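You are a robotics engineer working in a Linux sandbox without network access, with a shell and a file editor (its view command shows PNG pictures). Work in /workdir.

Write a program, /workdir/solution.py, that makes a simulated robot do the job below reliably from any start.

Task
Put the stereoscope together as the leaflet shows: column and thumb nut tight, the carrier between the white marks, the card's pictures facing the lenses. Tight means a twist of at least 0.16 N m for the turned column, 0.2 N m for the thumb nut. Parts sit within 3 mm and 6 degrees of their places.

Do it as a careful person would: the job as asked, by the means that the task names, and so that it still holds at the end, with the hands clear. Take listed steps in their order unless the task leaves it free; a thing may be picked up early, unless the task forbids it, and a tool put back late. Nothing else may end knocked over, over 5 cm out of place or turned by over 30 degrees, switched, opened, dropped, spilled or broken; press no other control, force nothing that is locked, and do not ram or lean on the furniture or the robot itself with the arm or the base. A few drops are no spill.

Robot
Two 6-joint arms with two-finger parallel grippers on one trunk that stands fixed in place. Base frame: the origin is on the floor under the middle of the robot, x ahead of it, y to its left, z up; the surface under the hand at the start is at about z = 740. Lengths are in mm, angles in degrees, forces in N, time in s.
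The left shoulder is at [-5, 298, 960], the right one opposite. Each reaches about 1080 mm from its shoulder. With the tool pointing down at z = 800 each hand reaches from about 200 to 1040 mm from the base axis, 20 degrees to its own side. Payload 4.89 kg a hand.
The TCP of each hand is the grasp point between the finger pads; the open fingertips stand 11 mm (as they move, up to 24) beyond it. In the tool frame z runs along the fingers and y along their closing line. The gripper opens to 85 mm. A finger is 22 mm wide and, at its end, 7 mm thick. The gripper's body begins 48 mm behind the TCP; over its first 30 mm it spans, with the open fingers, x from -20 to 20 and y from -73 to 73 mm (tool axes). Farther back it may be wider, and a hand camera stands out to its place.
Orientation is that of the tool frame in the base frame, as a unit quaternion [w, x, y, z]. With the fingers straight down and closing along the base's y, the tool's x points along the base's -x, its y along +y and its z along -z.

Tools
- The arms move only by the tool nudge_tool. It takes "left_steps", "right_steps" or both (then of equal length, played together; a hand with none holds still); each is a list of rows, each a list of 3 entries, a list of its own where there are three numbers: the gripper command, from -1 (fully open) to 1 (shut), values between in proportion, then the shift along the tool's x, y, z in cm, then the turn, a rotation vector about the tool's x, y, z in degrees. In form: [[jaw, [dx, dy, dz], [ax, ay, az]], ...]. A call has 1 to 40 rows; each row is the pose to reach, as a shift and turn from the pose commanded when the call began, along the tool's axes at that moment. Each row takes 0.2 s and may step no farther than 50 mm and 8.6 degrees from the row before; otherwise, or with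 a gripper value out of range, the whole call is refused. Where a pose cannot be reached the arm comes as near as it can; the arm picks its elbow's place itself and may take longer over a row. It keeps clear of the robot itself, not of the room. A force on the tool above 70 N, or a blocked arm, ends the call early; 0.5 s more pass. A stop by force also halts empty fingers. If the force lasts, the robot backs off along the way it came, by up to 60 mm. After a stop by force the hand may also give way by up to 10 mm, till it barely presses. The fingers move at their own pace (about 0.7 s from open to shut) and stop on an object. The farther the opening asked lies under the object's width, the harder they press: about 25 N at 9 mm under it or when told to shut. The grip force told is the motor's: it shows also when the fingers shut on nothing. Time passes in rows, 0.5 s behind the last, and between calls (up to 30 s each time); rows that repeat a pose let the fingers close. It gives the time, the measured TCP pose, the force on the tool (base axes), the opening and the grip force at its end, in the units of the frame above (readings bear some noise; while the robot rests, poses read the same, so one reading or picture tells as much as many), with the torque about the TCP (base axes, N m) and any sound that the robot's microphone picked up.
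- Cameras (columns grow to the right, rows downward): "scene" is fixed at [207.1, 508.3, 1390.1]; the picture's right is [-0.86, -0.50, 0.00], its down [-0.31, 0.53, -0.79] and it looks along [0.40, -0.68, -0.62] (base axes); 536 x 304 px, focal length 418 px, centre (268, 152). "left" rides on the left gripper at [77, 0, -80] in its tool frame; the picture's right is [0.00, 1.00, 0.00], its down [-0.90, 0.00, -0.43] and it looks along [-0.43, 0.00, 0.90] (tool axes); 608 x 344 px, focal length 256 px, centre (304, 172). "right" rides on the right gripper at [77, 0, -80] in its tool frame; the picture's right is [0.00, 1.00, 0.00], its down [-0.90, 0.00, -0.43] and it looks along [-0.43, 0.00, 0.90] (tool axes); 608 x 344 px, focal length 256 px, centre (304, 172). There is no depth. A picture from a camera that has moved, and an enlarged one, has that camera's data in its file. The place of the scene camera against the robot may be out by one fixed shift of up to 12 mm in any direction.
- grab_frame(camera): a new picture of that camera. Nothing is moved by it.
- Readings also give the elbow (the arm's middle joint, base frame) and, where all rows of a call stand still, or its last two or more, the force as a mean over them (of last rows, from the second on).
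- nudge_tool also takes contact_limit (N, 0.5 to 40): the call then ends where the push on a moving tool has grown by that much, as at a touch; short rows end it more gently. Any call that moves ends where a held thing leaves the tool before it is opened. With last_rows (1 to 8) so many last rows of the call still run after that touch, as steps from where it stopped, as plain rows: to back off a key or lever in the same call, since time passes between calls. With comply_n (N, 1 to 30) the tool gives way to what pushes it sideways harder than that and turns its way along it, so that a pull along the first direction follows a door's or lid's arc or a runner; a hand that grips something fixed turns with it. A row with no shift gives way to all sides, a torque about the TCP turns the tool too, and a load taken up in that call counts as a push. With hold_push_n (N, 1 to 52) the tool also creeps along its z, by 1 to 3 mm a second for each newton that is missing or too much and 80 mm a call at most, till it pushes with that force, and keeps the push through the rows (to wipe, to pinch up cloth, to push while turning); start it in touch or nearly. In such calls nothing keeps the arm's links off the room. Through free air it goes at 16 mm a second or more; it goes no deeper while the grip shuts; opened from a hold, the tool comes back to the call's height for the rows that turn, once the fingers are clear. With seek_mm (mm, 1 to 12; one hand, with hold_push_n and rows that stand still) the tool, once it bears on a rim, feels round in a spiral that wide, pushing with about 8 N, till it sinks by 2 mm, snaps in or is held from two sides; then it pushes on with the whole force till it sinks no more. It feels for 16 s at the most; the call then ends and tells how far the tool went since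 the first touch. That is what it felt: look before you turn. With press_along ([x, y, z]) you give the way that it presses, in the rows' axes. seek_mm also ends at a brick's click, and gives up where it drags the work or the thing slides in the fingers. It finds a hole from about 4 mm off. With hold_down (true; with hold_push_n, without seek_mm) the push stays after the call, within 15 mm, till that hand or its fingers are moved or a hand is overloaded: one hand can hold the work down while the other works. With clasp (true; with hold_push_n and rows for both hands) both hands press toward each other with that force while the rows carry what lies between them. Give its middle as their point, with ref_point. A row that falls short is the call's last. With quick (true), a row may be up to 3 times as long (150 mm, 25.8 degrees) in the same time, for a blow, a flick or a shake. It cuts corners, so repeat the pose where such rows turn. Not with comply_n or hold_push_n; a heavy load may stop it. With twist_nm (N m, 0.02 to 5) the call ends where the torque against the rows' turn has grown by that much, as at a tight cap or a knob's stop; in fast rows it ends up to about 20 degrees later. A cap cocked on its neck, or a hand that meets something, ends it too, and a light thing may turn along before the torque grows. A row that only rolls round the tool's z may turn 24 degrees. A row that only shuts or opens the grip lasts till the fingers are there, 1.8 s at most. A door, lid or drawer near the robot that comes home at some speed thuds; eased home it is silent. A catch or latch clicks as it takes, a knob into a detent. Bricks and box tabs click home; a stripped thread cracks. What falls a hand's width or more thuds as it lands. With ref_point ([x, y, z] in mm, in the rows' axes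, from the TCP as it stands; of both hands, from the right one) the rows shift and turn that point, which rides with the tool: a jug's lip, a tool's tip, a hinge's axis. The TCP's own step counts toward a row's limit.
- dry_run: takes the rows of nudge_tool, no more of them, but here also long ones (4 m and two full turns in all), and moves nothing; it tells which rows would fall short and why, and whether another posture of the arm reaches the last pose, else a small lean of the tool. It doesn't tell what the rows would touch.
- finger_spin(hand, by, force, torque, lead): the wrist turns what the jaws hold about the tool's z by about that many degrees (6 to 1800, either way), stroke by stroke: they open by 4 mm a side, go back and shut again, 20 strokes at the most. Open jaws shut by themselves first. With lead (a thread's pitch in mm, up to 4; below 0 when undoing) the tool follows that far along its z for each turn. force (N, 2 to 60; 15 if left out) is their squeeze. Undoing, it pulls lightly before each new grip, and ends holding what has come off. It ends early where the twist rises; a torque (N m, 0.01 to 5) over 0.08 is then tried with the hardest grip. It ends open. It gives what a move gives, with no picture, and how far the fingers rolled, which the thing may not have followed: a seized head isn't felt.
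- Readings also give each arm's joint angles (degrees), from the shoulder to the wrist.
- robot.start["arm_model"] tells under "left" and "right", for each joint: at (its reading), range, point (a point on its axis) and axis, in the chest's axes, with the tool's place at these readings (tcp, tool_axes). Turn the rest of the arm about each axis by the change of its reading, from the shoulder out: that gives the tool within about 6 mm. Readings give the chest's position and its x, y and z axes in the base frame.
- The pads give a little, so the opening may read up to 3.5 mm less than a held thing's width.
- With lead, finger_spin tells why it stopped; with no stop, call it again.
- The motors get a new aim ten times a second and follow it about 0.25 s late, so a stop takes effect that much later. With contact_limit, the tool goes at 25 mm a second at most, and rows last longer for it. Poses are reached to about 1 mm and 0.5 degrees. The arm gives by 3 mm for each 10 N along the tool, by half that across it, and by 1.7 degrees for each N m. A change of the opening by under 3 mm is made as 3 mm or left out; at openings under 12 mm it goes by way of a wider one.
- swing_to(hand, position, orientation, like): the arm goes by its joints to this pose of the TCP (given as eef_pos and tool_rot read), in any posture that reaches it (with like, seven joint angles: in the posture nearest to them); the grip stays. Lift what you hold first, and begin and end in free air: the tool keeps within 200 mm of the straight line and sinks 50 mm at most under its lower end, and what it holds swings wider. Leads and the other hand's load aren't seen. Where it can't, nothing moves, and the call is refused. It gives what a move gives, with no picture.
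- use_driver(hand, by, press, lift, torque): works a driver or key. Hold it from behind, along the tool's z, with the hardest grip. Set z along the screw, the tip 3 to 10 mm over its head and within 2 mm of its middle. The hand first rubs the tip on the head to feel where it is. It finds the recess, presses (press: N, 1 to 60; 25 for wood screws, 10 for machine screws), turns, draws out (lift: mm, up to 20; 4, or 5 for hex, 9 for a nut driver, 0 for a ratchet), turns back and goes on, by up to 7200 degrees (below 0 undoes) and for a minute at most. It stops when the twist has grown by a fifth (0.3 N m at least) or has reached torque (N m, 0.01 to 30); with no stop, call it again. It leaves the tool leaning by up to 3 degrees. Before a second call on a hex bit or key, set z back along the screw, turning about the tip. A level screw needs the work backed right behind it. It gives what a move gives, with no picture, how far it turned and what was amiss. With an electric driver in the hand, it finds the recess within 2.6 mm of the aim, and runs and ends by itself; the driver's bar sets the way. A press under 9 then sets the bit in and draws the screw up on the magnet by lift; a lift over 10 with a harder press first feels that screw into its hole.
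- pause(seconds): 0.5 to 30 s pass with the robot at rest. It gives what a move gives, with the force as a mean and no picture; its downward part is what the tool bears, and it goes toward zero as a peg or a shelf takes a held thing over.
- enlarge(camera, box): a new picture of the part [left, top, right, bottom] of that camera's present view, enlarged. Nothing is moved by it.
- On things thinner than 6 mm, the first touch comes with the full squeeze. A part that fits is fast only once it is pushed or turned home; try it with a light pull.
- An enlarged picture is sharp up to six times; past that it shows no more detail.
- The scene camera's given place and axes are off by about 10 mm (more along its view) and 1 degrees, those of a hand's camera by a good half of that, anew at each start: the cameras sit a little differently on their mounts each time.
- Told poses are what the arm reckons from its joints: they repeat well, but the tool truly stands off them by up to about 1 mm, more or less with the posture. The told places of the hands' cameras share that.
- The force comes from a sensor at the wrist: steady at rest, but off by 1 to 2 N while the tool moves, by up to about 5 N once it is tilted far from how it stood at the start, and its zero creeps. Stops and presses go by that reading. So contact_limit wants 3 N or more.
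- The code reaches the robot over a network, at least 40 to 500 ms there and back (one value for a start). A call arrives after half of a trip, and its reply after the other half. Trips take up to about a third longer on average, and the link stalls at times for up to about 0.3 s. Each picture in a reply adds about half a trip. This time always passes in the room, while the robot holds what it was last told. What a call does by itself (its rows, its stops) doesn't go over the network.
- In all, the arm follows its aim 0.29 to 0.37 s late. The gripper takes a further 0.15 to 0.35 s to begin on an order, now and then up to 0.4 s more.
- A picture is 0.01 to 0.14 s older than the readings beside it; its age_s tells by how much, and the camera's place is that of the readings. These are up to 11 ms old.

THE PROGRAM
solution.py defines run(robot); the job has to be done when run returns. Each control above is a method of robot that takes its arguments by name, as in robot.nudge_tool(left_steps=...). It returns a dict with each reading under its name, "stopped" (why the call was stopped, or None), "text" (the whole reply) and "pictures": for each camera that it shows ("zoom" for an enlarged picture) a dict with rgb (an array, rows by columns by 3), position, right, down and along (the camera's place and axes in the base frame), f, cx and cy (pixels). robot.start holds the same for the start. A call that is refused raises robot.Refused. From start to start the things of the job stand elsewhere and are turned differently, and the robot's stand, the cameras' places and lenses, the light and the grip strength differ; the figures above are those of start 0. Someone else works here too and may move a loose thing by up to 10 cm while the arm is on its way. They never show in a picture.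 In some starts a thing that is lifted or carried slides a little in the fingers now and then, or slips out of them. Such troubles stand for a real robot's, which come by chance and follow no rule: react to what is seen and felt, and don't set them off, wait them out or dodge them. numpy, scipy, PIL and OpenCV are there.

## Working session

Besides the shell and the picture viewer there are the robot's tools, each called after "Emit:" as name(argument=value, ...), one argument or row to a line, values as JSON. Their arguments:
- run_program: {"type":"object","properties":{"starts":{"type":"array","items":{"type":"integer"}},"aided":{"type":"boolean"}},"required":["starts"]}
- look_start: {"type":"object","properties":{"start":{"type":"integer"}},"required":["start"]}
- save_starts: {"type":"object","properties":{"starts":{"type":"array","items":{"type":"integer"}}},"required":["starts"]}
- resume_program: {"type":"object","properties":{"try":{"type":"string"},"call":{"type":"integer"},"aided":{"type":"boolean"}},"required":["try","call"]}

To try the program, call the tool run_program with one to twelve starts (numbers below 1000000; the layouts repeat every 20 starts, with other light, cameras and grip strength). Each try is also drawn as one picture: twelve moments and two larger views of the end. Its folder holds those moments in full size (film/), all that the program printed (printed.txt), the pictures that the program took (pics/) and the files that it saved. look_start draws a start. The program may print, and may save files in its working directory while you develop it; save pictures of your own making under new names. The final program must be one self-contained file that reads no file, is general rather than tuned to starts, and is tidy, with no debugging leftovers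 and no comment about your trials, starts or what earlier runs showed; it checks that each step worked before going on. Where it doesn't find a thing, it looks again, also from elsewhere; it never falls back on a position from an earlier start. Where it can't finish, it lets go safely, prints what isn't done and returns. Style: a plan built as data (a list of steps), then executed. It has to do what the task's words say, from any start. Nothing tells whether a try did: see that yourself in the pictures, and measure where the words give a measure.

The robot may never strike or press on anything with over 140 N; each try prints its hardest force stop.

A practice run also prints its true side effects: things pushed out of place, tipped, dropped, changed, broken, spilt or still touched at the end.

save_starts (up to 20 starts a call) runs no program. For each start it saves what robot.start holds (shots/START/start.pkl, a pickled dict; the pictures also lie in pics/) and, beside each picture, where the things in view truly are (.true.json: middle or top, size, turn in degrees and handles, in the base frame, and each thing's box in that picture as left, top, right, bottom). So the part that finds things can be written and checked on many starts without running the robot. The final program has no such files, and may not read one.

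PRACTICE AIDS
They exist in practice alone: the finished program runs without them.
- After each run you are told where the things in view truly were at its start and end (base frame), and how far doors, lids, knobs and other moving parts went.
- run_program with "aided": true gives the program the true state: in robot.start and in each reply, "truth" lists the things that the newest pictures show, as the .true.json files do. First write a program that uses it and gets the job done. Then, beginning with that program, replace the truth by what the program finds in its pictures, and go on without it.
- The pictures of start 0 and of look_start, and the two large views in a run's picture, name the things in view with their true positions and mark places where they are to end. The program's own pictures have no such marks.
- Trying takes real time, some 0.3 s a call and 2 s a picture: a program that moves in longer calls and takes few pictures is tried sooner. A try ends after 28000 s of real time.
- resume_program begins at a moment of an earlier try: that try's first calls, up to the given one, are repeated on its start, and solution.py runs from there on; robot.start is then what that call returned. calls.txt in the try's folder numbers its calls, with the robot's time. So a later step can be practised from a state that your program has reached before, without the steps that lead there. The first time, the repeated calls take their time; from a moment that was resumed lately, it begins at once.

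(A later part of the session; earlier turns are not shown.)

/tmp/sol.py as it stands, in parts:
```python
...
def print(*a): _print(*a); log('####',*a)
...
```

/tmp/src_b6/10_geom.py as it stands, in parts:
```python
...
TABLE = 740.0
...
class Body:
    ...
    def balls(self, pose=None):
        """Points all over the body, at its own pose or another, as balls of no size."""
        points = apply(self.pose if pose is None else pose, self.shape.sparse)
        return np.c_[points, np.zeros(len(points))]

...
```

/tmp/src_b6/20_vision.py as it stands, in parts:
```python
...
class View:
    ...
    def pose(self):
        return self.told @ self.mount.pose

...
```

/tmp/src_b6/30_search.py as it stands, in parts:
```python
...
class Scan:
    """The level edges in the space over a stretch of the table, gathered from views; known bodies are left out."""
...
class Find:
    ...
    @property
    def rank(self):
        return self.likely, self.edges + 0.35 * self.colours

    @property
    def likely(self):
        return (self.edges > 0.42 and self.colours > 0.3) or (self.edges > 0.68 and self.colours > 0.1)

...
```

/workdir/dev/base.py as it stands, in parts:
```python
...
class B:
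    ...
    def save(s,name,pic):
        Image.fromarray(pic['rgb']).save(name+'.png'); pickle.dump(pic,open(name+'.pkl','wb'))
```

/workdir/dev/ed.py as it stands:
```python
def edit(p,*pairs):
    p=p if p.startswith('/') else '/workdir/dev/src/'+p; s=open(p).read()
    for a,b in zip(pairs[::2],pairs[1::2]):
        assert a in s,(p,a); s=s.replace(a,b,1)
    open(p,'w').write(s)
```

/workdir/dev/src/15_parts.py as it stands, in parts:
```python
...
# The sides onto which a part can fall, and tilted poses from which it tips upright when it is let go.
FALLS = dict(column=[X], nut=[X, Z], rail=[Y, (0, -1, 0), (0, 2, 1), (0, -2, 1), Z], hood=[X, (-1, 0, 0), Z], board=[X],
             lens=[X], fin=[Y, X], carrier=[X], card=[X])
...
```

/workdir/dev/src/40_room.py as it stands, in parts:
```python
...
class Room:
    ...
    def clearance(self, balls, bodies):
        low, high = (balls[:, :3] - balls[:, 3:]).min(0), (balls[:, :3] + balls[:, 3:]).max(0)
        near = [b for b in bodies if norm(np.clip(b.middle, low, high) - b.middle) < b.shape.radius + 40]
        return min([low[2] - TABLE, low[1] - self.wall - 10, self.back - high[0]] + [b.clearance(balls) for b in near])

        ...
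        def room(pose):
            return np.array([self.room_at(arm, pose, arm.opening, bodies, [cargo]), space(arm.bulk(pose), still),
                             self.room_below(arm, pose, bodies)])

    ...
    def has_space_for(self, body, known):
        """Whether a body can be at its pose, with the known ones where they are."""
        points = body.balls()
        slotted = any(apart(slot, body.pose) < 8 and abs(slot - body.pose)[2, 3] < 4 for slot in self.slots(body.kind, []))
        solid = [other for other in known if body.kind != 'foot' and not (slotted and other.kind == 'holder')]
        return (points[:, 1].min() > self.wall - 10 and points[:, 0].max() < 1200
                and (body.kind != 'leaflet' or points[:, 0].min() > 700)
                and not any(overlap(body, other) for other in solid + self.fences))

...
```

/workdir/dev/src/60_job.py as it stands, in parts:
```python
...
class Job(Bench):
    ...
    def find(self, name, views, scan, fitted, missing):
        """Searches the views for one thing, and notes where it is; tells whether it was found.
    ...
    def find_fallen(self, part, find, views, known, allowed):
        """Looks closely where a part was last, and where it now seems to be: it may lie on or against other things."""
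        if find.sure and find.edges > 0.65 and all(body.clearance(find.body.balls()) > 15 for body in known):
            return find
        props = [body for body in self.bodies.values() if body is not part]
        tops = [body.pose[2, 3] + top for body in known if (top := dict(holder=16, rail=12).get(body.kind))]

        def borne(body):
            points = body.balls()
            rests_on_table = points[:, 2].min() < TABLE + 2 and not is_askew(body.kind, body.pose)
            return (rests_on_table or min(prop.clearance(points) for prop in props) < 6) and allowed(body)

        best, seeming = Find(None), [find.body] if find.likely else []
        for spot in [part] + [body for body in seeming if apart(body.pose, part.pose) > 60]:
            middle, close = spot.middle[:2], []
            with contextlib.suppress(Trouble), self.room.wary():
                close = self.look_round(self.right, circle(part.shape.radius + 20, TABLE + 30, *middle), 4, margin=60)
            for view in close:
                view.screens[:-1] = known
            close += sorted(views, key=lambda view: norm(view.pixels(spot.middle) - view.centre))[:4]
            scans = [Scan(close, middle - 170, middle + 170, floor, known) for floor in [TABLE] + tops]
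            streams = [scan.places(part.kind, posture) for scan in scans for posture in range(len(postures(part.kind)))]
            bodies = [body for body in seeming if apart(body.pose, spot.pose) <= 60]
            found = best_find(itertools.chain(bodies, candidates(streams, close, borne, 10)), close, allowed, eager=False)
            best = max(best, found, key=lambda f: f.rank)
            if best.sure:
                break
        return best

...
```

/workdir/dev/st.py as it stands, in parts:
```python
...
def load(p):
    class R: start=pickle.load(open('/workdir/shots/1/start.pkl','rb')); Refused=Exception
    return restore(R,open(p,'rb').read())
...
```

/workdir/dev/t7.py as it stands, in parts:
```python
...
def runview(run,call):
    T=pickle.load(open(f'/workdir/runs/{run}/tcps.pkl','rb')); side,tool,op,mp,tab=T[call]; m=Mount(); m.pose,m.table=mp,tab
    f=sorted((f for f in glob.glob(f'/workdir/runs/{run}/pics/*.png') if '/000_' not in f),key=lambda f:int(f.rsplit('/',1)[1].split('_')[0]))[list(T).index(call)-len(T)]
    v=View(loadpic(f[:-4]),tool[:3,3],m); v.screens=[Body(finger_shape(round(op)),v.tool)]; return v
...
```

View /workdir/runs/040_start124/film.png

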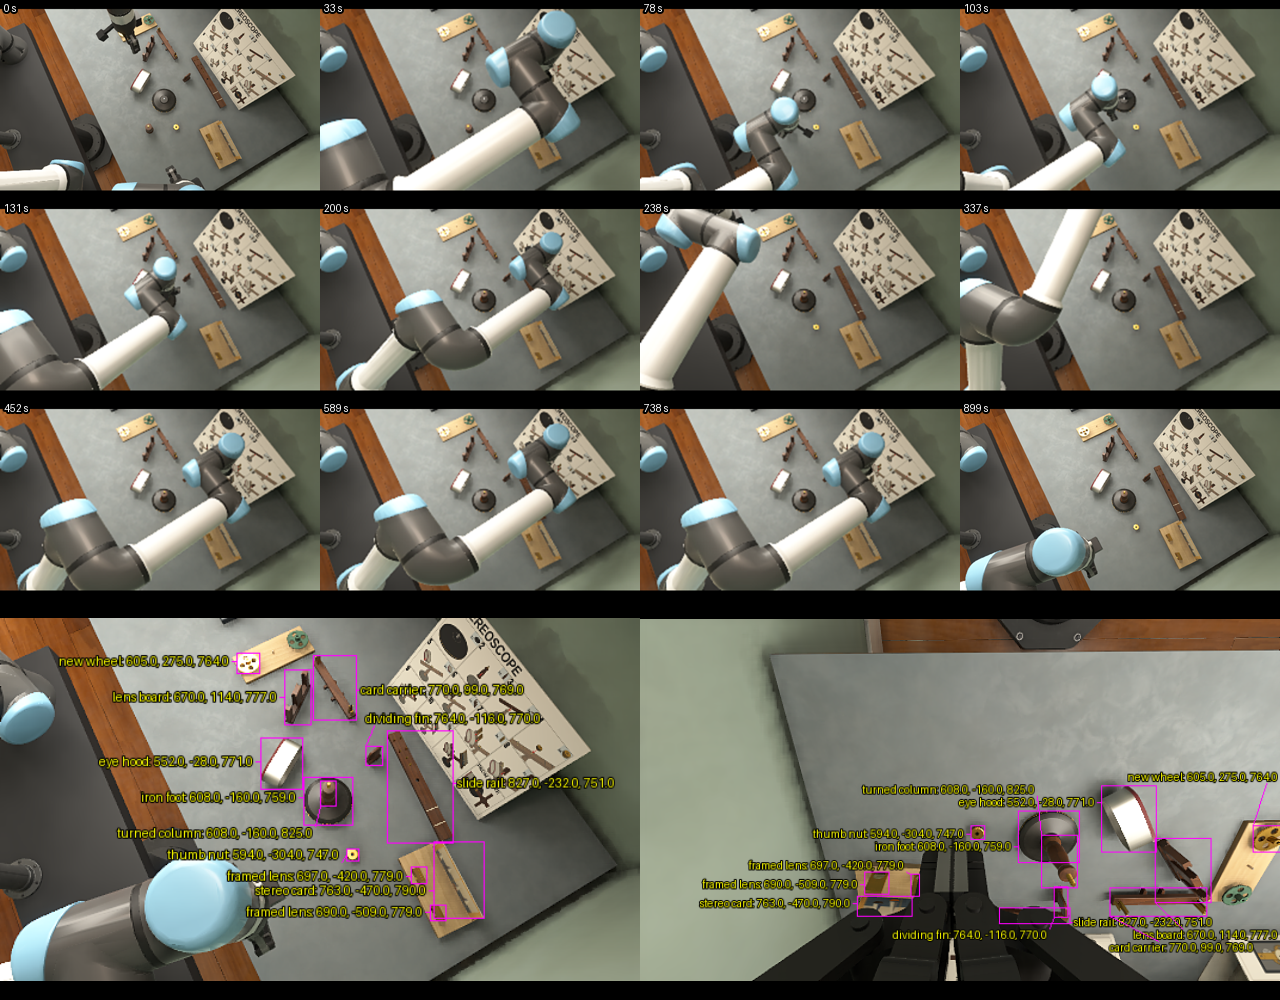

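```bash
cd /workdir; python3 - <<'EOF'
exec(open('/workdir/dev/ed.py').read())
edit('30_search.py',
"""    def rank(self):
        return self.likely, self.edges + 0.35 * self.colours
""","""    def rank(self):
        \"\"\"Of two finds that agree about as well, one that stands upright is the more likely.\"\"\"
        return self.likely, self.edges + 0.35 * self.colours + 0.06 * (self.likely and self.body.pose[2, 2] > 0.995)
""")
edit('15_parts.py',"(0, 2, 1), (0, -2, 1), Z], hood","(0, 2, 1), (0, -2, 1)], hood")
edit('40_room.py',"""        return (points[:, 1].min() > self.wall - 10 and points[:, 0].max() < 1200
""","""        return (points[:, 1].min() > self.wall - 10 and points[:, 0].max() < 1200 and points[:, 2].min() > TABLE - 7
""")
edit('60_job.py',"""        if find.sure and find.edges > 0.65 and all(body.clearance(find.body.balls()) > 15 for body in known):
            return find
""","""        if find.sure and find.edges > (0.65 if self.room.clearance_from(find.body, known) > 15 else 0.77):
            return find
""".replace("self.room.clearance_from(find.body, known)","min(b.clearance(find.body.balls()) for b in known)"))
EOF
cat dev/tools.py | head -40; cat > /tmp/q.py <<'EOF'
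exec(open('/workdir/dev/st.py').read())
import json
def loadpic(path):
    d=json.load(open(path+'.json')); d['rgb']=np.array(Image.open(path+'.png').convert('RGB')); return d
exec(open('/workdir/dev/t7.py').read().split("import re")[1].split("if __name__")[0])
for run in sorted(os.path.basename(d) for d in glob.glob('/workdir/runs/0[34]*') if os.path.exists(d+'/state_023_column.pkl')):
    T=pickle.load(open(f'/workdir/runs/{run}/tcps.pkl','rb')); st=pickle.load(open(f'/workdir/runs/{run}/state_023_column.pkl','rb'))
    V=[runview(run,c) for c in T if 7<c<=23]
    for v in V: v.mount.pose=st['arms']['right']['mount']
    s=Scan(V,(180,-740),(480,330)); xs,ys=(s.low[i]+3*np.arange(s.size[i]) for i in (0,1)); out=[]
    for a,b in((-450,-200),(-200,100),(-450,100)):
        c=-s.edges[0].real[(ys>a)&(ys<b)].mean(0); out.append((xs[c.argmax()],round(float(c.max()),2),round(float(np.sort(c[abs(xs-xs[c.argmax()])>12])[-1]),2)))
    print(run,len(V),st['wall'],out)
EOF
python3 /tmp/q.py | sed 's/np.float64//g'; python3 - <<'EOF'
import glob
from PIL import Image
fs=sorted((f for f in glob.glob('/workdir/runs/040_start133/pics/*.png') if '/000_' not in f),key=lambda f:int(f.rsplit('/',1)[1].split('_')[0]))[-4:]
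M=Image.new('RGB',(1216,344*2))
for i,f in enumerate(fs): M.paste(Image.open(f).convert('RGB').resize((608,344)).rotate(180),(608*(i%2),344*(i//2)))
M.save('/workdir/dev/t.png')
EOF
```

```text
import glob,pickle,json,sys,os
from PIL import Image
src=''.join(open(f).read() for f in sorted(glob.glob('/workdir/dev/src/[0-9]*.py')))
exec(compile(src,'/workdir/dev/_all.py','exec')); open('/workdir/dev/_all.py','w').write(src)
np.set_printoptions(precision=2,suppress=True,linewidth=170)
def overlay(view,bodies,up=1,label=''):
    im=(255*(view.rgb/255.)**0.7).astype(np.uint8); im=cv2.resize(im,None,fx=up,fy=up,interpolation=cv2.INTER_CUBIC) if up!=1 else im.copy()
    for b in bodies:
        t=Trace(view,b,1.0)
        if not t.count: continue
        m,tr=t.match(np.zeros(t.count),max(.5,1/t.scale))
        for p,w in zip(t.pixels,tr/t.weight):
            cv2.circle(im,tuple(int(round(v*16)) for v in (p+.5)*up-.5),12,(0,255,0) if w>.4 else (255,0,255),-1,cv2.LINE_AA,4)
    cv2.putText(im,label,(3,14),0,0.5,(255,255,0),1)
    return im
def montage(ims,nc,out='/workdir/dev/t.png'):
    H=max(i.shape[0] for i in ims); W=max(i.shape[1] for i in ims)
    nr=(len(ims)+nc-1)//nc; o=np.zeros((nr*H,nc*W,3),np.uint8)
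    for k,i in enumerate(ims): o[k//nc*H:k//nc*H+i.shape[0],k%nc*W:k%nc*W+i.shape[1]]=i
    Image.fromarray(o).save(out)
NAMES={'iron foot':'foot','slide rail':'rail','eye hood':'hood','lens board':'board','framed lens':'lens','dividing fin':'fin','card carrier':'carrier','stereo card':'card','turned column':'column','thumb nut':'nut','slotted holder':'holder'}
def truebody(t):
    k=NAMES[t['name']]; s=SHAPES[k]
    T=shift(*t['centre'])@turn(z=t['yaw']+(90 if k=='holder' else 0))
    if t['tilt']>45 and k=='column': T=T@turn(y=t['tilt'])
    return Body(s,T@shift(*-s.middle),kind=k)
def truths(s):
    T={}
    for c in ('scene','right','left'):
        for t in json.load(open(f'/workdir/shots/{s%20}/pics/000_{c}.true.json'))['things']:
            if t['name'] in NAMES: T[(t['name'],tuple(t['centre']))]=t
    out={}
    for k in sorted(T,reverse=True):
        b=truebody(T[k]); out[b.kind if b.kind not in out else b.kind+'2']=b
    return out
def loadpic(path):
    d=json.load(open(path+'.json')); d['rgb']=np.array(Image.open(path+'.png').convert('RGB')); return d
def survey_dir(s): return sorted(glob.glob(f'/workdir/runs/*_start{s}/survey.pkl'))[-1].rsplit('/',1)[0]
def pad_guesses(s,mount):
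    d=survey_dir(s); side,tool,op70,m=pickle.load(open(d+'/tcps.pkl','rb'))[0]; out=[]
031_start46 8 -629.0 [((327.0), 0.8, 0.01), ((327.0), 0.89, 0.25), ((327.0), 0.85, 0.12)]
031_start52 8 -629.0 [((228.0), 0.66, 0.16), ((225.0), 0.65, 0.02), ((228.0), 0.65, 0.08)]
032_start45 8 -680.0 [((225.0), 0.59, 0.46), ((225.0), 0.63, 0.31), ((225.0), 0.61, 0.28)]
032_start46 8 -629.0 [((327.0), 0.8, 0.0), ((327.0), 0.9, 0.23), ((327.0), 0.85, 0.11)]
032_start59 8 -581.0 [((225.0), 0.42, 0.1), ((225.0), 0.63, 0.07), ((225.0), 0.53, 0.07)]
033_start60 8 -578.0 [((228.0), 0.53, 0.04), ((225.0), 0.57, 0.05), ((228.0), 0.55, 0.02)]
033_start63 8 -578.0 [((225.0), 0.51, 0.06), ((225.0), 0.61, 0.09), ((225.0), 0.56, 0.05)]
033_start64 8 -629.0 [((276.0), 0.61, 0.11), ((276.0), 0.71, 0.21), ((276.0), 0.66, 0.1)]
033_start68 8 -578.0 [((324.0), 0.85, 0.03), ((324.0), 0.92, 0.19), ((324.0), 0.89, 0.09)]
036_start100 8 -578.0 [((225.0), 0.47, 0.03), ((225.0), 0.63, 0.07), ((225.0), 0.55, 0.04)]
036_start102 8 -581.0 [((327.0), 0.77, 0.0), ((327.0), 0.89, 0.2), ((327.0), 0.83, 0.1)]
036_start106 8 -626.0 [((327.0), 0.8, 0.01), ((324.0), 0.9, 0.23), ((324.0), 0.85, 0.12)]
036_start109 8 -578.0 [((324.0), 0.84, 0.01), ((324.0), 0.92, 0.19), ((324.0), 0.88, 0.09)]
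036_start111 8 -578.0 [((327.0), 0.86, 0.0), ((327.0), 0.9, 0.2), ((327.0), 0.88, 0.09)]
036_start63 8 -578.0 [((225.0), 0.51, 0.05), ((225.0), 0.61, 0.09), ((225.0), 0.57, 0.05)]
039_start123 8 -578.0 [((225.0), 0.62, 0.16), ((225.0), 0.64, 0.09), ((225.0), 0.63, 0.09)]
039_start128 8 -578.0 [((327.0), 0.85, 0.0), ((324.0), 0.92, 0.2), ((324.0), 0.88, 0.1)]
040_start124 8 -629.0 [((276.0), 0.66, 0.11), ((276.0), 0.7, 0.21), ((276.0), 0.68, 0.11)]
040_start133 8 -578.0 [((327.0), 0.83, 0.0), ((324.0), 0.9, 0.17), ((327.0), 0.86, 0.08)]
```

View /workdir/dev/t.png

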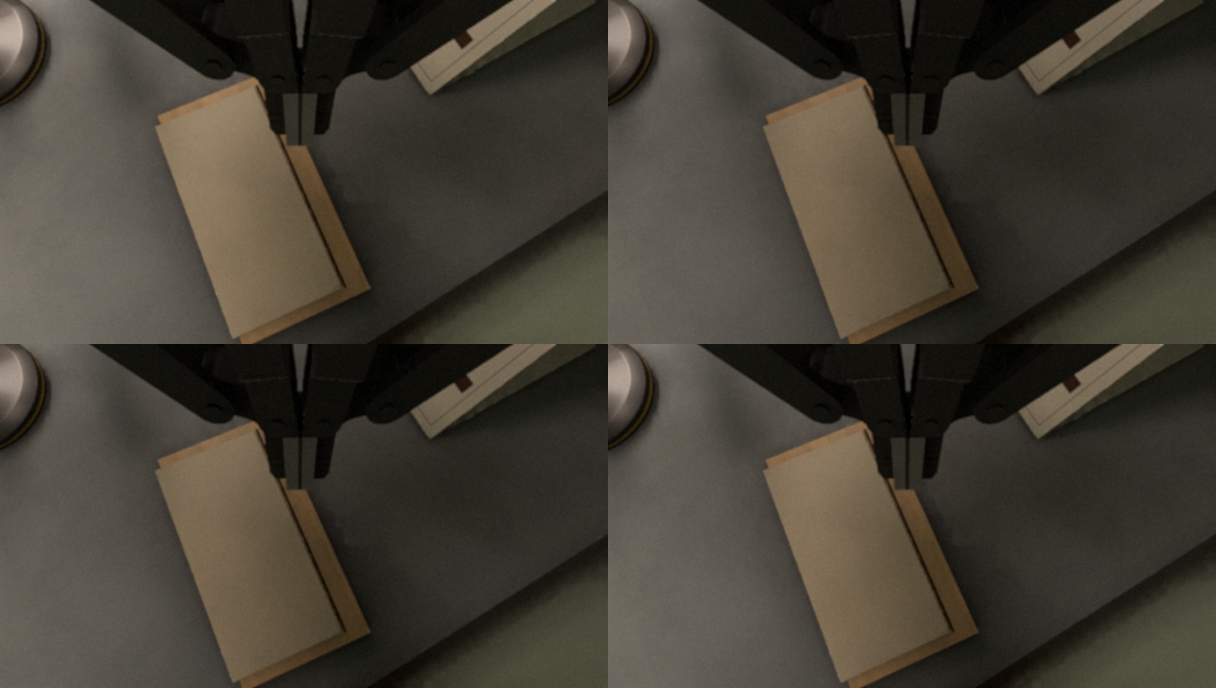

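```bash
cd /workdir; wc -l dev/src/*; cat dev/src/10_geom.py dev/src/15_parts.py
```

```text
   265 dev/src/10_geom.py
   192 dev/src/15_parts.py
   273 dev/src/20_vision.py
   266 dev/src/25_hand.py
   226 dev/src/30_search.py
   281 dev/src/40_room.py
   292 dev/src/50_bench.py
   401 dev/src/60_job.py
  2196 total
"""Assembles the stereoscope as its leaflet shows. Lengths are in mm, angles in degrees, poses 4 x 4 matrices."""
import collections
import contextlib
import copy
import functools
import heapq
import itertools
from dataclasses import dataclass, field, replace

import cv2
import numpy as np
from scipy import ndimage
from scipy.linalg import block_diag
from scipy.spatial import ConvexHull
from scipy.spatial.distance import cdist
from scipy.spatial.transform import Rotation

# ----------------------------------------------------------------------------------------------------------------
# Poses
# ----------------------------------------------------------------------------------------------------------------

TABLE = 740.0
UP = np.array([0.0, 0.0, 1.0])
inv = np.linalg.inv
norm = np.linalg.norm


def frame(position=(0, 0, 0), axes=np.eye(3)):
    pose = np.eye(4)
    pose[:3, :3], pose[:3, 3] = axes, position
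    return pose


def shift(x=0.0, y=0.0, z=0.0):
    return frame((x, y, z))


def turn(x=0.0, y=0.0, z=0.0):
    return frame(axes=Rotation.from_rotvec([x, y, z], degrees=True).as_matrix())


def from_vector(v):
    """The pose of a shift and a rotation vector."""
    return shift(*v[:3]) @ turn(*v[3:])


def to_vector(pose):
    return np.r_[pose[:3, 3], Rotation.from_matrix(pose[:3, :3]).as_rotvec(degrees=True)]


def apply(pose, points):
    return np.asarray(points, float) @ pose[:3, :3].T + pose[:3, 3]


def unit(v):
    return v / np.maximum(norm(v, axis=-1, keepdims=True), 1e-9)


def angle(a, b):
    return float(np.degrees(np.arccos(np.clip(unit(a) @ unit(b), -1, 1))))


def heading(v):
    return float(np.degrees(np.arctan2(v[1], v[0])))


def raised(pose, height):
    return shift(z=height) @ pose


def levelled(pose, z):
    return shift(*pose[:2, 3], z) @ turn(z=heading(pose[:3, 0]))


def apart(a, b):
    """The distance between two poses as seen from above."""
    return norm(a[:2, 3] - b[:2, 3])


def gap(a, b):
    """The distance and the angle between two poses."""
    v = to_vector(inv(a) @ b)
    return norm(v[:3]), norm(v[3:])


def between(a, b, step=45.0, swing=8.0):
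    """Evenly spaced poses on the straight way from a (left out) to b."""
    v = to_vector(inv(a) @ b)
    count = int(max(1, np.ceil(norm(v[:3]) / step), np.ceil(norm(v[3:]) / swing)))
    return [a @ from_vector(v * i / count) for i in range(1, count + 1)]


# ----------------------------------------------------------------------------------------------------------------
# Shapes
# ----------------------------------------------------------------------------------------------------------------

class Piece:
    """A convex solid of one material."""

    def __init__(self, points, material, bevel=0.0):
        points = np.array(points, float)
        hull = ConvexHull(points)
        self.material, self.bevel = material, bevel
        self.points = points[hull.vertices]
        self.planes = hull.equations[np.unique(np.round(hull.equations, 3) + 0.0, axis=0, return_index=True)[1]]
        self.triangles, self.normals = points[hull.simplices], hull.equations[:, :3]
        self.edges = [(*points[np.delete(hull.simplices[i], k)], self.normals[i], self.normals[j])
                      for i, neighbours in enumerate(hull.neighbors) for k, j in enumerate(neighbours)
                      if j > i and self.normals[i] @ self.normals[j] < 0.99999]
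        self.low, self.high = self.points.min(0), self.points.max(0)
        self.middle = (self.low + self.high) / 2
        self.radius = norm(self.points - self.middle, axis=1).max()

    def distance(self, points):
        """A lower bound of the distance from the solid; below zero inside."""
        return (points @ self.planes[:, :3].T + self.planes[:, 3]).max(-1)

    def hides(self, points, eye):
        """Which of the points the solid hides from the eye."""
        at_points = points @ self.planes[:, :3].T + self.planes[:, 3]
        at_eye = self.planes[:, :3] @ eye + self.planes[:, 3]
        with np.errstate(divide='ignore', invalid='ignore'):
            crossing = at_points / (at_points - at_eye)
        enter = np.where(at_points > 0, np.where(at_eye > 0, 2.0, crossing), 0.0).max(1)
        leave = np.where((at_points <= 0) & (at_eye > 0), crossing, 1.0).min(1)
        return enter < leave


def box(x, y, z, material, bevel=0.0):
    """A box from its three ranges; a single number stands for a range from minus that to plus that."""
    return Piece(list(itertools.product(*[(-r, r) if np.isscalar(r) else r for r in (x, y, z)])), material, bevel)


def circle(radius, z, x=0.0, y=0.0, sides=32):
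    a = (np.arange(sides) + 0.5) * 2 * np.pi / sides
    return np.c_[x + radius * np.cos(a), y + radius * np.sin(a), np.full(sides, z)]


def lathe(profile, material, x=0.0, y=0.0, sides=32):
    """A turned solid from (radius, height) pairs."""
    return Piece(np.vstack([circle(r, z, x, y, sides) for r, z in profile]), material)


def painted(points, normal, closed=False):
    """The edges of a line that is drawn on a face."""
    points, normal = np.array(points, float), np.array(normal, float)
    return [(a, b, normal, normal) for a, b in zip(points, np.roll(points, -1, 0))][:None if closed else -1]


class Shape:
    """Convex pieces, with points spread along their edges and over their skin."""

    def __init__(self, pieces, lines=(), spacing=1.5):
        self.pieces = pieces
        self.corners = np.vstack([p.points for p in pieces])
        self.low, self.high = self.corners.min(0), self.corners.max(0)
        self.middle, self.radius = (self.low + self.high) / 2, norm(self.high - self.low) / 2
        self._spread_edges(lines, spacing)
        self._spread_skin(2 * spacing)
        self.sparse = np.vstack([self.corners[::1 + len(self.corners) // 120], self.skin[::1 + len(self.skin) // 150]])

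    def distance(self, points, without=None):
        return np.min([p.distance(points) for p in self.pieces if p is not without] + [np.full(len(points), 1e3)], 0)

    def _spread_edges(self, lines, spacing):
        rows = []
        for piece in [None] + self.pieces:
            found = []
            for a, b, left, right in (piece.edges if piece else lines):
                count = int(max(1, round(norm(b - a) / spacing)))
                sharp = not piece or left @ right < 0.85
                found += [np.r_[a + (b - a) * (i + 0.5) / count, unit(b - a), left, right, sharp,
                                piece.bevel if piece and sharp else 0.0] for i in range(count)]
            found = np.array(found).reshape(-1, 14)
            if piece:
                at, left, right = found[:, :3], found[:, 6:9], found[:, 9:12]
                for probe in (2 * left - right, 2 * right - left, left + right):
                    found[self.distance(at + 0.2 * probe, piece) < 0, 12] = -1
            rows.append(found[found[:, 12] >= 0])
        rows = np.vstack(rows)
        self.at, self.along, self.left, self.right = np.split(rows[:, :12], 4, 1)
        self.sharp, self.bevel = rows[:, 12] > 0, rows[:, 13]

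    def _spread_skin(self, spacing):
        chance = np.random.default_rng(0)
        skin, normals, materials = [], [], []
        for piece in self.pieces:
            t = piece.triangles
            area = norm(np.cross(t[:, 1] - t[:, 0], t[:, 2] - t[:, 0]), axis=1) / 2
            picks = chance.choice(len(t), int(area.sum() / spacing ** 2) + 4, p=area / area.sum())
            points = np.einsum('nk,nkd->nd', chance.dirichlet([1, 1, 1], len(picks)), t[picks])
            bare = self.distance(points + 0.2 * piece.normals[picks], piece) > 0
            skin.append(points[bare])
            normals.append(piece.normals[picks][bare])
            materials += [piece.material] * int(bare.sum())
        self.skin, self.skin_normals, self.skin_materials = np.vstack(skin), np.vstack(normals), np.array(materials)

    def hides(self, points, eye):
        covered = np.zeros(len(points), bool)
        rays = eye - points
        lengths = np.maximum((rays ** 2).sum(1), 1e-9)

        def passing(thing):
            offsets = thing.middle - points
            nearest = np.clip((offsets * rays).sum(1) / lengths, 0, 1)
            return ((offsets - nearest[:, None] * rays) ** 2).sum(1) < thing.radius ** 2

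        for piece in self.pieces if passing(self).any() else ():
            near = ~covered & passing(piece)
            if near.any():
                covered[near] = piece.hides(points[near], eye)
        return covered

    def outline(self, eye):
        """The edge points that show from the eye: their places, directions, numbers, and which lie on a contour."""
        sight = unit(eye - self.at)
        left, right = (self.left * sight).sum(1), (self.right * sight).sum(1)
        contour = left * right < 0
        index = np.flatnonzero(contour | (self.sharp & (left > 0.08) & (right > 0.08)))
        outward = unit(self.left[index] + self.right[index])
        index, outward = (a[~self.hides(self.at[index] + 0.25 * outward, eye)] for a in (index, outward))
        across = unit(np.cross(self.along[index], sight[index]))
        across *= np.sign((across * outward).sum(1))[:, None]
        rounded = np.where(contour[index, None], across, outward) - self.left[index] - self.right[index]
        return self.at[index] + self.bevel[index, None] * rounded, self.along[index], index, contour[index]


@dataclass(eq=False)
class Body:
    """A shape at a pose."""
    shape: Shape
    pose: np.ndarray
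    kind: str = ''

    @property
    def middle(self):
        return apply(self.pose, self.shape.middle)

    def balls(self, pose=None):
        """Points all over the body, at its own pose or another, as balls of no size."""
        points = apply(self.pose if pose is None else pose, self.shape.sparse)
        return np.c_[points, np.zeros(len(points))]

    def clearance(self, balls):
        """The least distance from balls (rows of x, y, z, radius), as far as it is under 40 mm."""
        points, radii, least = apply(inv(self.pose), balls[:, :3]), balls[:, 3], 40.0
        near = norm(np.clip(points, self.shape.low, self.shape.high) - points, axis=1) - radii < least
        points, radii = points[near], radii[near]
        for piece in self.shape.pieces if len(points) else ():
            boxed = norm(np.clip(points, piece.low, piece.high) - points, axis=1) - radii
            near = boxed < least
            if near.any():
                least = min(least, np.maximum(piece.distance(points[near]) - radii[near], boxed[near]).min())
        return least


def hidden(points, eye, screens):
    """Which of the points the bodies hide from the eye."""
    covered = np.zeros(len(points), bool)
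    for body in screens:
        back = inv(body.pose)
        covered |= body.shape.hides(apply(back, points), apply(back, eye))
    return covered


# ----------------------------------------------------------------------------------------------------------------
# The parts. Each has its origin in the middle of its underside, z up and x along the rail, from the hood to the card.
# ----------------------------------------------------------------------------------------------------------------

SIDES = (-1, 1)
HOOD_X, BOARD_X, FIN_X, CARRIER_X = -118.0, -85.0, -53.0, 100.0
PINS = [(x, side * 9.0) for x in (HOOD_X, BOARD_X) for side in SIDES] + [(FIN_X + side * 10, 0) for side in SIDES]
LENS_Y = 31.0


def mirrored(low, high):
    return [(low, high), (-high, -low)]


def oval(x, half_width, half_height):
    a = np.arange(40) * 2 * np.pi / 40
    c, s = np.cos(a).round(9), np.sin(a).round(9)
    return np.c_[np.full(40, x), half_width * np.sign(c) * abs(c) ** 0.55, 37 + half_height * np.sign(s) * abs(s) ** 0.55]


def make_shapes():
    foot = Shape([lathe([(59.5, 0), (59.5, 11), (51, 16), (21, 24)], 'iron', sides=48),
                  lathe([(19, 24), (18, 26)], 'iron'),
                  lathe([(4, 26), (4, 37), (3.2, 38)], 'steel', sides=16)], spacing=2.0)
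    column = Shape([lathe([(18.3, 0), (18.3, 7), (13, 13)], 'wood'),
                    lathe([(13, 13), (13, 16), (16, 29), (16, 51), (10.7, 78)], 'wood'),
                    lathe([(10.7, 78), (15, 86), (15, 94)], 'wood'),
                    lathe([(3.8, 94), (3.8, 117), (3, 118)], 'brass', sides=16)])
    marks = [line for x in (79, 81, 119, 121) for line in painted([(x, -15, 12), (x, 15, 12)], UP)]
    rail = Shape([box((-140, 160), 16, (0, 12), 'wood', 0.5)]
                 + [lathe([(2.3, 12), (2.3, 19), (1.3, 22)], 'brass', x, y, 12) for x, y in PINS],
                 marks + painted(circle(4.5, 12, sides=16), UP, True), spacing=2.0)
    nut = Shape([lathe([(13.3, 3), (13.3, 13), (12.5, 14)], 'brass'), lathe([(9, 0), (9, 3)], 'brass')],
                painted(circle(4.2, 14, sides=16), UP, True))
    hood = Shape([Piece(np.vstack([oval(x, 61, 24.5) for x in (-17.5, 23.5)]), 'tin'),
                  Piece(np.vstack([oval(x, 61, 24.5) for x in (-23.5, -17.5)]), 'felt'),
                  box(20, 20, (0, 13), 'wood', 0.5)], spacing=2.0)
    board = Shape([box(10.5, 60, (0, 12), 'wood', 0.5), box(7, 60, (12, 20), 'wood', 0.5),
                   box(7, 13.5, (20, 74), 'wood', 0.5)]
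                  + [box(7, y, (20, 74), 'wood', 0.5) for y in mirrored(48.5, 60)]
                  + [box(x, y, (20, 74), 'wood', 0.3) for x in mirrored(3.5, 7)
                     for y in mirrored(13.5, 17.5) + mirrored(44.5, 48.5)])
    window = [circle(12.8, 0, sides=24)[:, [2, 0, 1]] + (side * 3, 0, 19) for side in SIDES]
    lens = Shape([box(3, 17, (0, 66), 'brass', 0.5)],
                 [line for ring, side in zip(window, SIDES) for line in painted(ring, (side, 0, 0), True)])
    lens.skin_materials[(abs(lens.skin[:, 0]) > 2.9) & (norm(lens.skin[:, 1:] - (0, 19), axis=1) < 12.8)] = 'glass'
    arch = [(side * (7 + 12 * np.cos(a)), y, 48 + 12 * np.sin(a))
            for side in SIDES for y in (-3, 3) for a in np.linspace(0, np.pi / 2, 7)]
    fin = Shape([box(19, 9, (0, 12), 'wood', 0.5),
                 Piece(arch + list(itertools.product((-19, 19), (-3, 3), [12])), 'wood', 0.5)])
    clip = [(1.5, 24), (4.4, 24), (4.4, 58), (4, 58), (1.5, 50)]
    carrier = Shape([box(11, 96, (12, 24), 'wood', 0.8)]
                    + [box(19, y, (0, 12), 'wood', 0.8) for y in mirrored(17, 24)]
                    + [Piece([(side * x, y, z) for x, z in clip for y in ys], 'brass')
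                       for side in SIDES for ys in mirrored(79.5, 85.5)]
                    + [box(4, y, (24, 46), 'brass') for y in mirrored(91, 94)], spacing=2.0)
    card = Shape([box(0.8, 89, (0, 89), 'pasteboard')], spacing=2.5)
    holder = Shape([box(52, 98, (0, 16), 'beech')], spacing=3.0)
    leaflet = Shape([Piece([(x, side * 210, z) for side in SIDES for x, z in ((0, 0), (153, 265), (193, 0))], 'paper')],
                    spacing=8.0)
    return dict(leaflet=leaflet, foot=foot, column=column, rail=rail, nut=nut, hood=hood, board=board,
                lens=lens, fin=fin, carrier=carrier, card=card, holder=holder)


SHAPES = make_shapes()

# The hues of each material against those of the table, and how much they vary.
COLOURS = dict(wood=((0.32, 0.21, -0.75), (0.12, 0.12, 0.5)), brass=((0.24, 0.70, -0.6), (0.12, 0.22, 0.5)),
               beech=((0.21, 0.31, -0.25), (0.07, 0.10, 0.4)), iron=((0.05, 0.06, -0.75), (0.08, 0.10, 0.35)),
               tin=((0.04, 0.04, 0.3), (0.07, 0.10, 0.6)), felt=((0.50, 0.03, -0.3), (0.18, 0.12, 0.6)),
               paper=((0.06, 0.06, 0.35), (0.08, 0.10, 0.4)), pasteboard=((0.14, 0.28, -0.2), (0.2, 0.25, 0.5)))


@dataclass(frozen=True)
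class Hold:
    """A way to grip a part: a point of it, the closing line, the width there and how far the tips go past the point.

    A leaning hand is set back sideways by aside, so that the lower corners of its pads take a part that lies flat.
    Inside tells that one finger goes into the part's hollow.
    """
    point: tuple
    closing: tuple
    width: float
    reach: float
    cost: float = 0.0
    leans: tuple = (0, 12, -12, 24, -24, 36, -36)
    fitting: bool = True
    aside: float = 0.0
    inside: bool = False

    @property
    def approach(self):
        """The opening with which the fingers come and go."""
        return round(max(self.width + 14, 20))

    def tool(self, lean, flip):
        """The tool's pose in the part's frame, leaning about the closing line."""
        y = np.array(self.closing, float) * flip
        z = Rotation.from_rotvec(np.array(self.closing, float) * lean, degrees=True).apply(Y if y[2] else -UP)
        offset = z * (self.reach - fingertip(self.width)) - np.cross(self.closing, z) * self.aside * np.sign(lean)
        return frame(self.point + offset, np.c_[np.cross(y, z), y, z])


def turning(point, closing, width, reach, aside=0.0, leans=(30, 38, 45, 52, 60, 75, 90)):
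    """A hold with which a part that has fallen over can be moved, and turned by a quarter about the closing line."""
    return Hold(point, closing, width, reach, 1.0, tuple(side * lean for lean in leans for side in SIDES), False, aside)


X, Y, Z = (1, 0, 0), (0, 1, 0), (0, 0, 1)
HOLDS = dict(
    column=[Hold((0, 0, 75), Y, 30, 18, leans=(0,)), turning((0, 0, 42), Y, 32, 8, leans=(0, 15, 30, 45, 52, 60, 75, 90))],
    rail=[Hold((x, 0, 8), Y, 32, reach, abs(x - 12) / 60 + (5.5 - reach) / 10)
          for x in (12, 35, -15, 60) for reach in (5.5, 3, 0.5)]
    + [Hold((x, side * 10, 6), Z, 12, 5, 1.0, (90 + side * 90,), False) for x in (12, 60, -20) for side in SIDES],
    nut=[Hold((0, 0, 9), Y, 26.5, 5.5, leans=(0,)), turning((0, 0, 8), Y, 26.5, 3, -4, (0, 15, 30, 38, 45, 52, 90)),
         turning((0, 0, 6), Y, 26.5, 3, 4, (128, 135, 142, 150, 180))],
    hood=[Hold((0, 0, 60), X, 47, reach, (26 - reach) / 60) for reach in (26, 14)]
    + [Hold((end * 23.5, side * 58.5, 37), Y, 5, 8, 1.0, tuple(end * a for a in (45, 38, 52, 135)), False, inside=True)
       for end in SIDES for side in SIDES],
    board=[Hold((0, 0, 69), X, 14, reach, (5 - reach) / 5) for reach in (5, 3, 1)]
    + [turning((0, 0, 44), Y, 35, 5.5, 5.5)],
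    lens=[Hold((0, 0, 60), X, 6, reach, (11 - reach) / 30) for reach in (11, 4, 2, 0)]
    + [turning((0, 0, 33), Y, 34, 1.5, 9), turning((0, 0, 56), Y, 34, 8, leans=(0, 15, 30))],
    fin=[Hold((0, 0, 46), Y, 6, reach, (12 - reach) / 30) for reach in (12, 4)]
    + [turning((0, 0, 24), X, 38, 4.5, 6), turning((0, 0, 36), Y, 6, 6)],
    carrier=[Hold((0, y, 19), X, 22, reach, abs(y) / 60 + (4.5 - reach) / 5)
             for y, reach in ((0, 4.5), (0, 2), (42, 4.5), (-42, 4.5))]
    + [turning((0, side * 86.75, 44), Y, 14.5, 4, 5, (46, 50, 54, 58, 62, 90, 108)) for side in SIDES],
    card=[Hold((0, y, 78), X, 1.6, reach, abs(y) / 60 + (20 - reach) / 30) for y in (0, 30, -30) for reach in (20, 10)])
TURNS = dict(column=12, nut=12, foot=12, board=2, lens=2, fin=2, carrier=2, holder=2)
SLOTS = dict(lens=[(-35, 45, 6), (-35, -45, 6)], card=[(35, 0, 6)])
# The sides onto which a part can fall, and tilted poses from which it tips upright when it is let go.
FALLS = dict(column=[X], nut=[X, Z], rail=[Y, (0, -1, 0), (0, 2, 1), (0, -2, 1)], hood=[X, (-1, 0, 0), Z], board=[X],
             lens=[X], fin=[Y, X], carrier=[X], card=[X])
TIPPED = dict(rail=[shift(y=side * 16) @ turn(x=-side * 55) @ shift(y=-side * 16) for side in SIDES])


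def likenesses(kind):
    """The turns about its upright axis that leave a part looking the same."""
    count = TURNS.get(kind, 1)
    return [turn(z=360 * i / count) for i in range(count)]


@dataclass(frozen=True)
class Step:
    """A step of the leaflet: a part goes down by depth onto its base, where it then sits at seat.

    Twist is the torque that it is to be tightened to; berth is how far along the rail it keeps off on its way there.
    """
    part: str
    base: str
    seat: tuple
    depth: float
    twist: float = 0.0
    berth: float = 0.0

    @property
    def rise(self):
        """How far above its seat or its resting place the part is clear of it."""
        return max(self.depth + 14, 30)

    @property
    def slack(self):
        """How far above its seat the part may seem to stop when it has gone in, on its thread or after a slide."""
        return self.depth - (2 if self.twist else 3 if self.depth < 30 else 13)


PLAN = [Step('column', 'foot', (0, 0, 26), 12, twist=0.16),
        Step('rail', 'column', (0, 0, 94), 24),
        Step('nut', 'column', (0, 0, 106), 12, twist=0.2),
        Step('hood', 'rail', (HOOD_X, 0, 12), 10),
        Step('board', 'rail', (BOARD_X, 0, 12), 10, berth=6),
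        Step('lens 1', 'board', (0, LENS_Y, 20), 54),
        Step('lens 2', 'board', (0, -LENS_Y, 20), 54),
        Step('fin', 'rail', (FIN_X, 0, 12), 10, berth=5),
        Step('carrier', 'rail', (CARRIER_X, 0, 0), 12),
        Step('card', 'carrier', (0, 0, 24), 34)]
STEPS = {step.part: step for step in PLAN}
PITCH = 1.25


def seat_height(name):
    return seat_height(STEPS[name].base) + STEPS[name].seat[2] if name in STEPS else TABLE


def seat_of(step, bodies, bearing):
    """The pose that a step's part is to have; what can turn about the column's axis gets the given bearing."""
    seat = levelled(bodies[step.base].pose @ shift(*step.seat), seat_height(step.part))
    return shift(*seat[:3, 3]) @ turn(z=bearing) if step.base in ('foot', 'column') else seat
```

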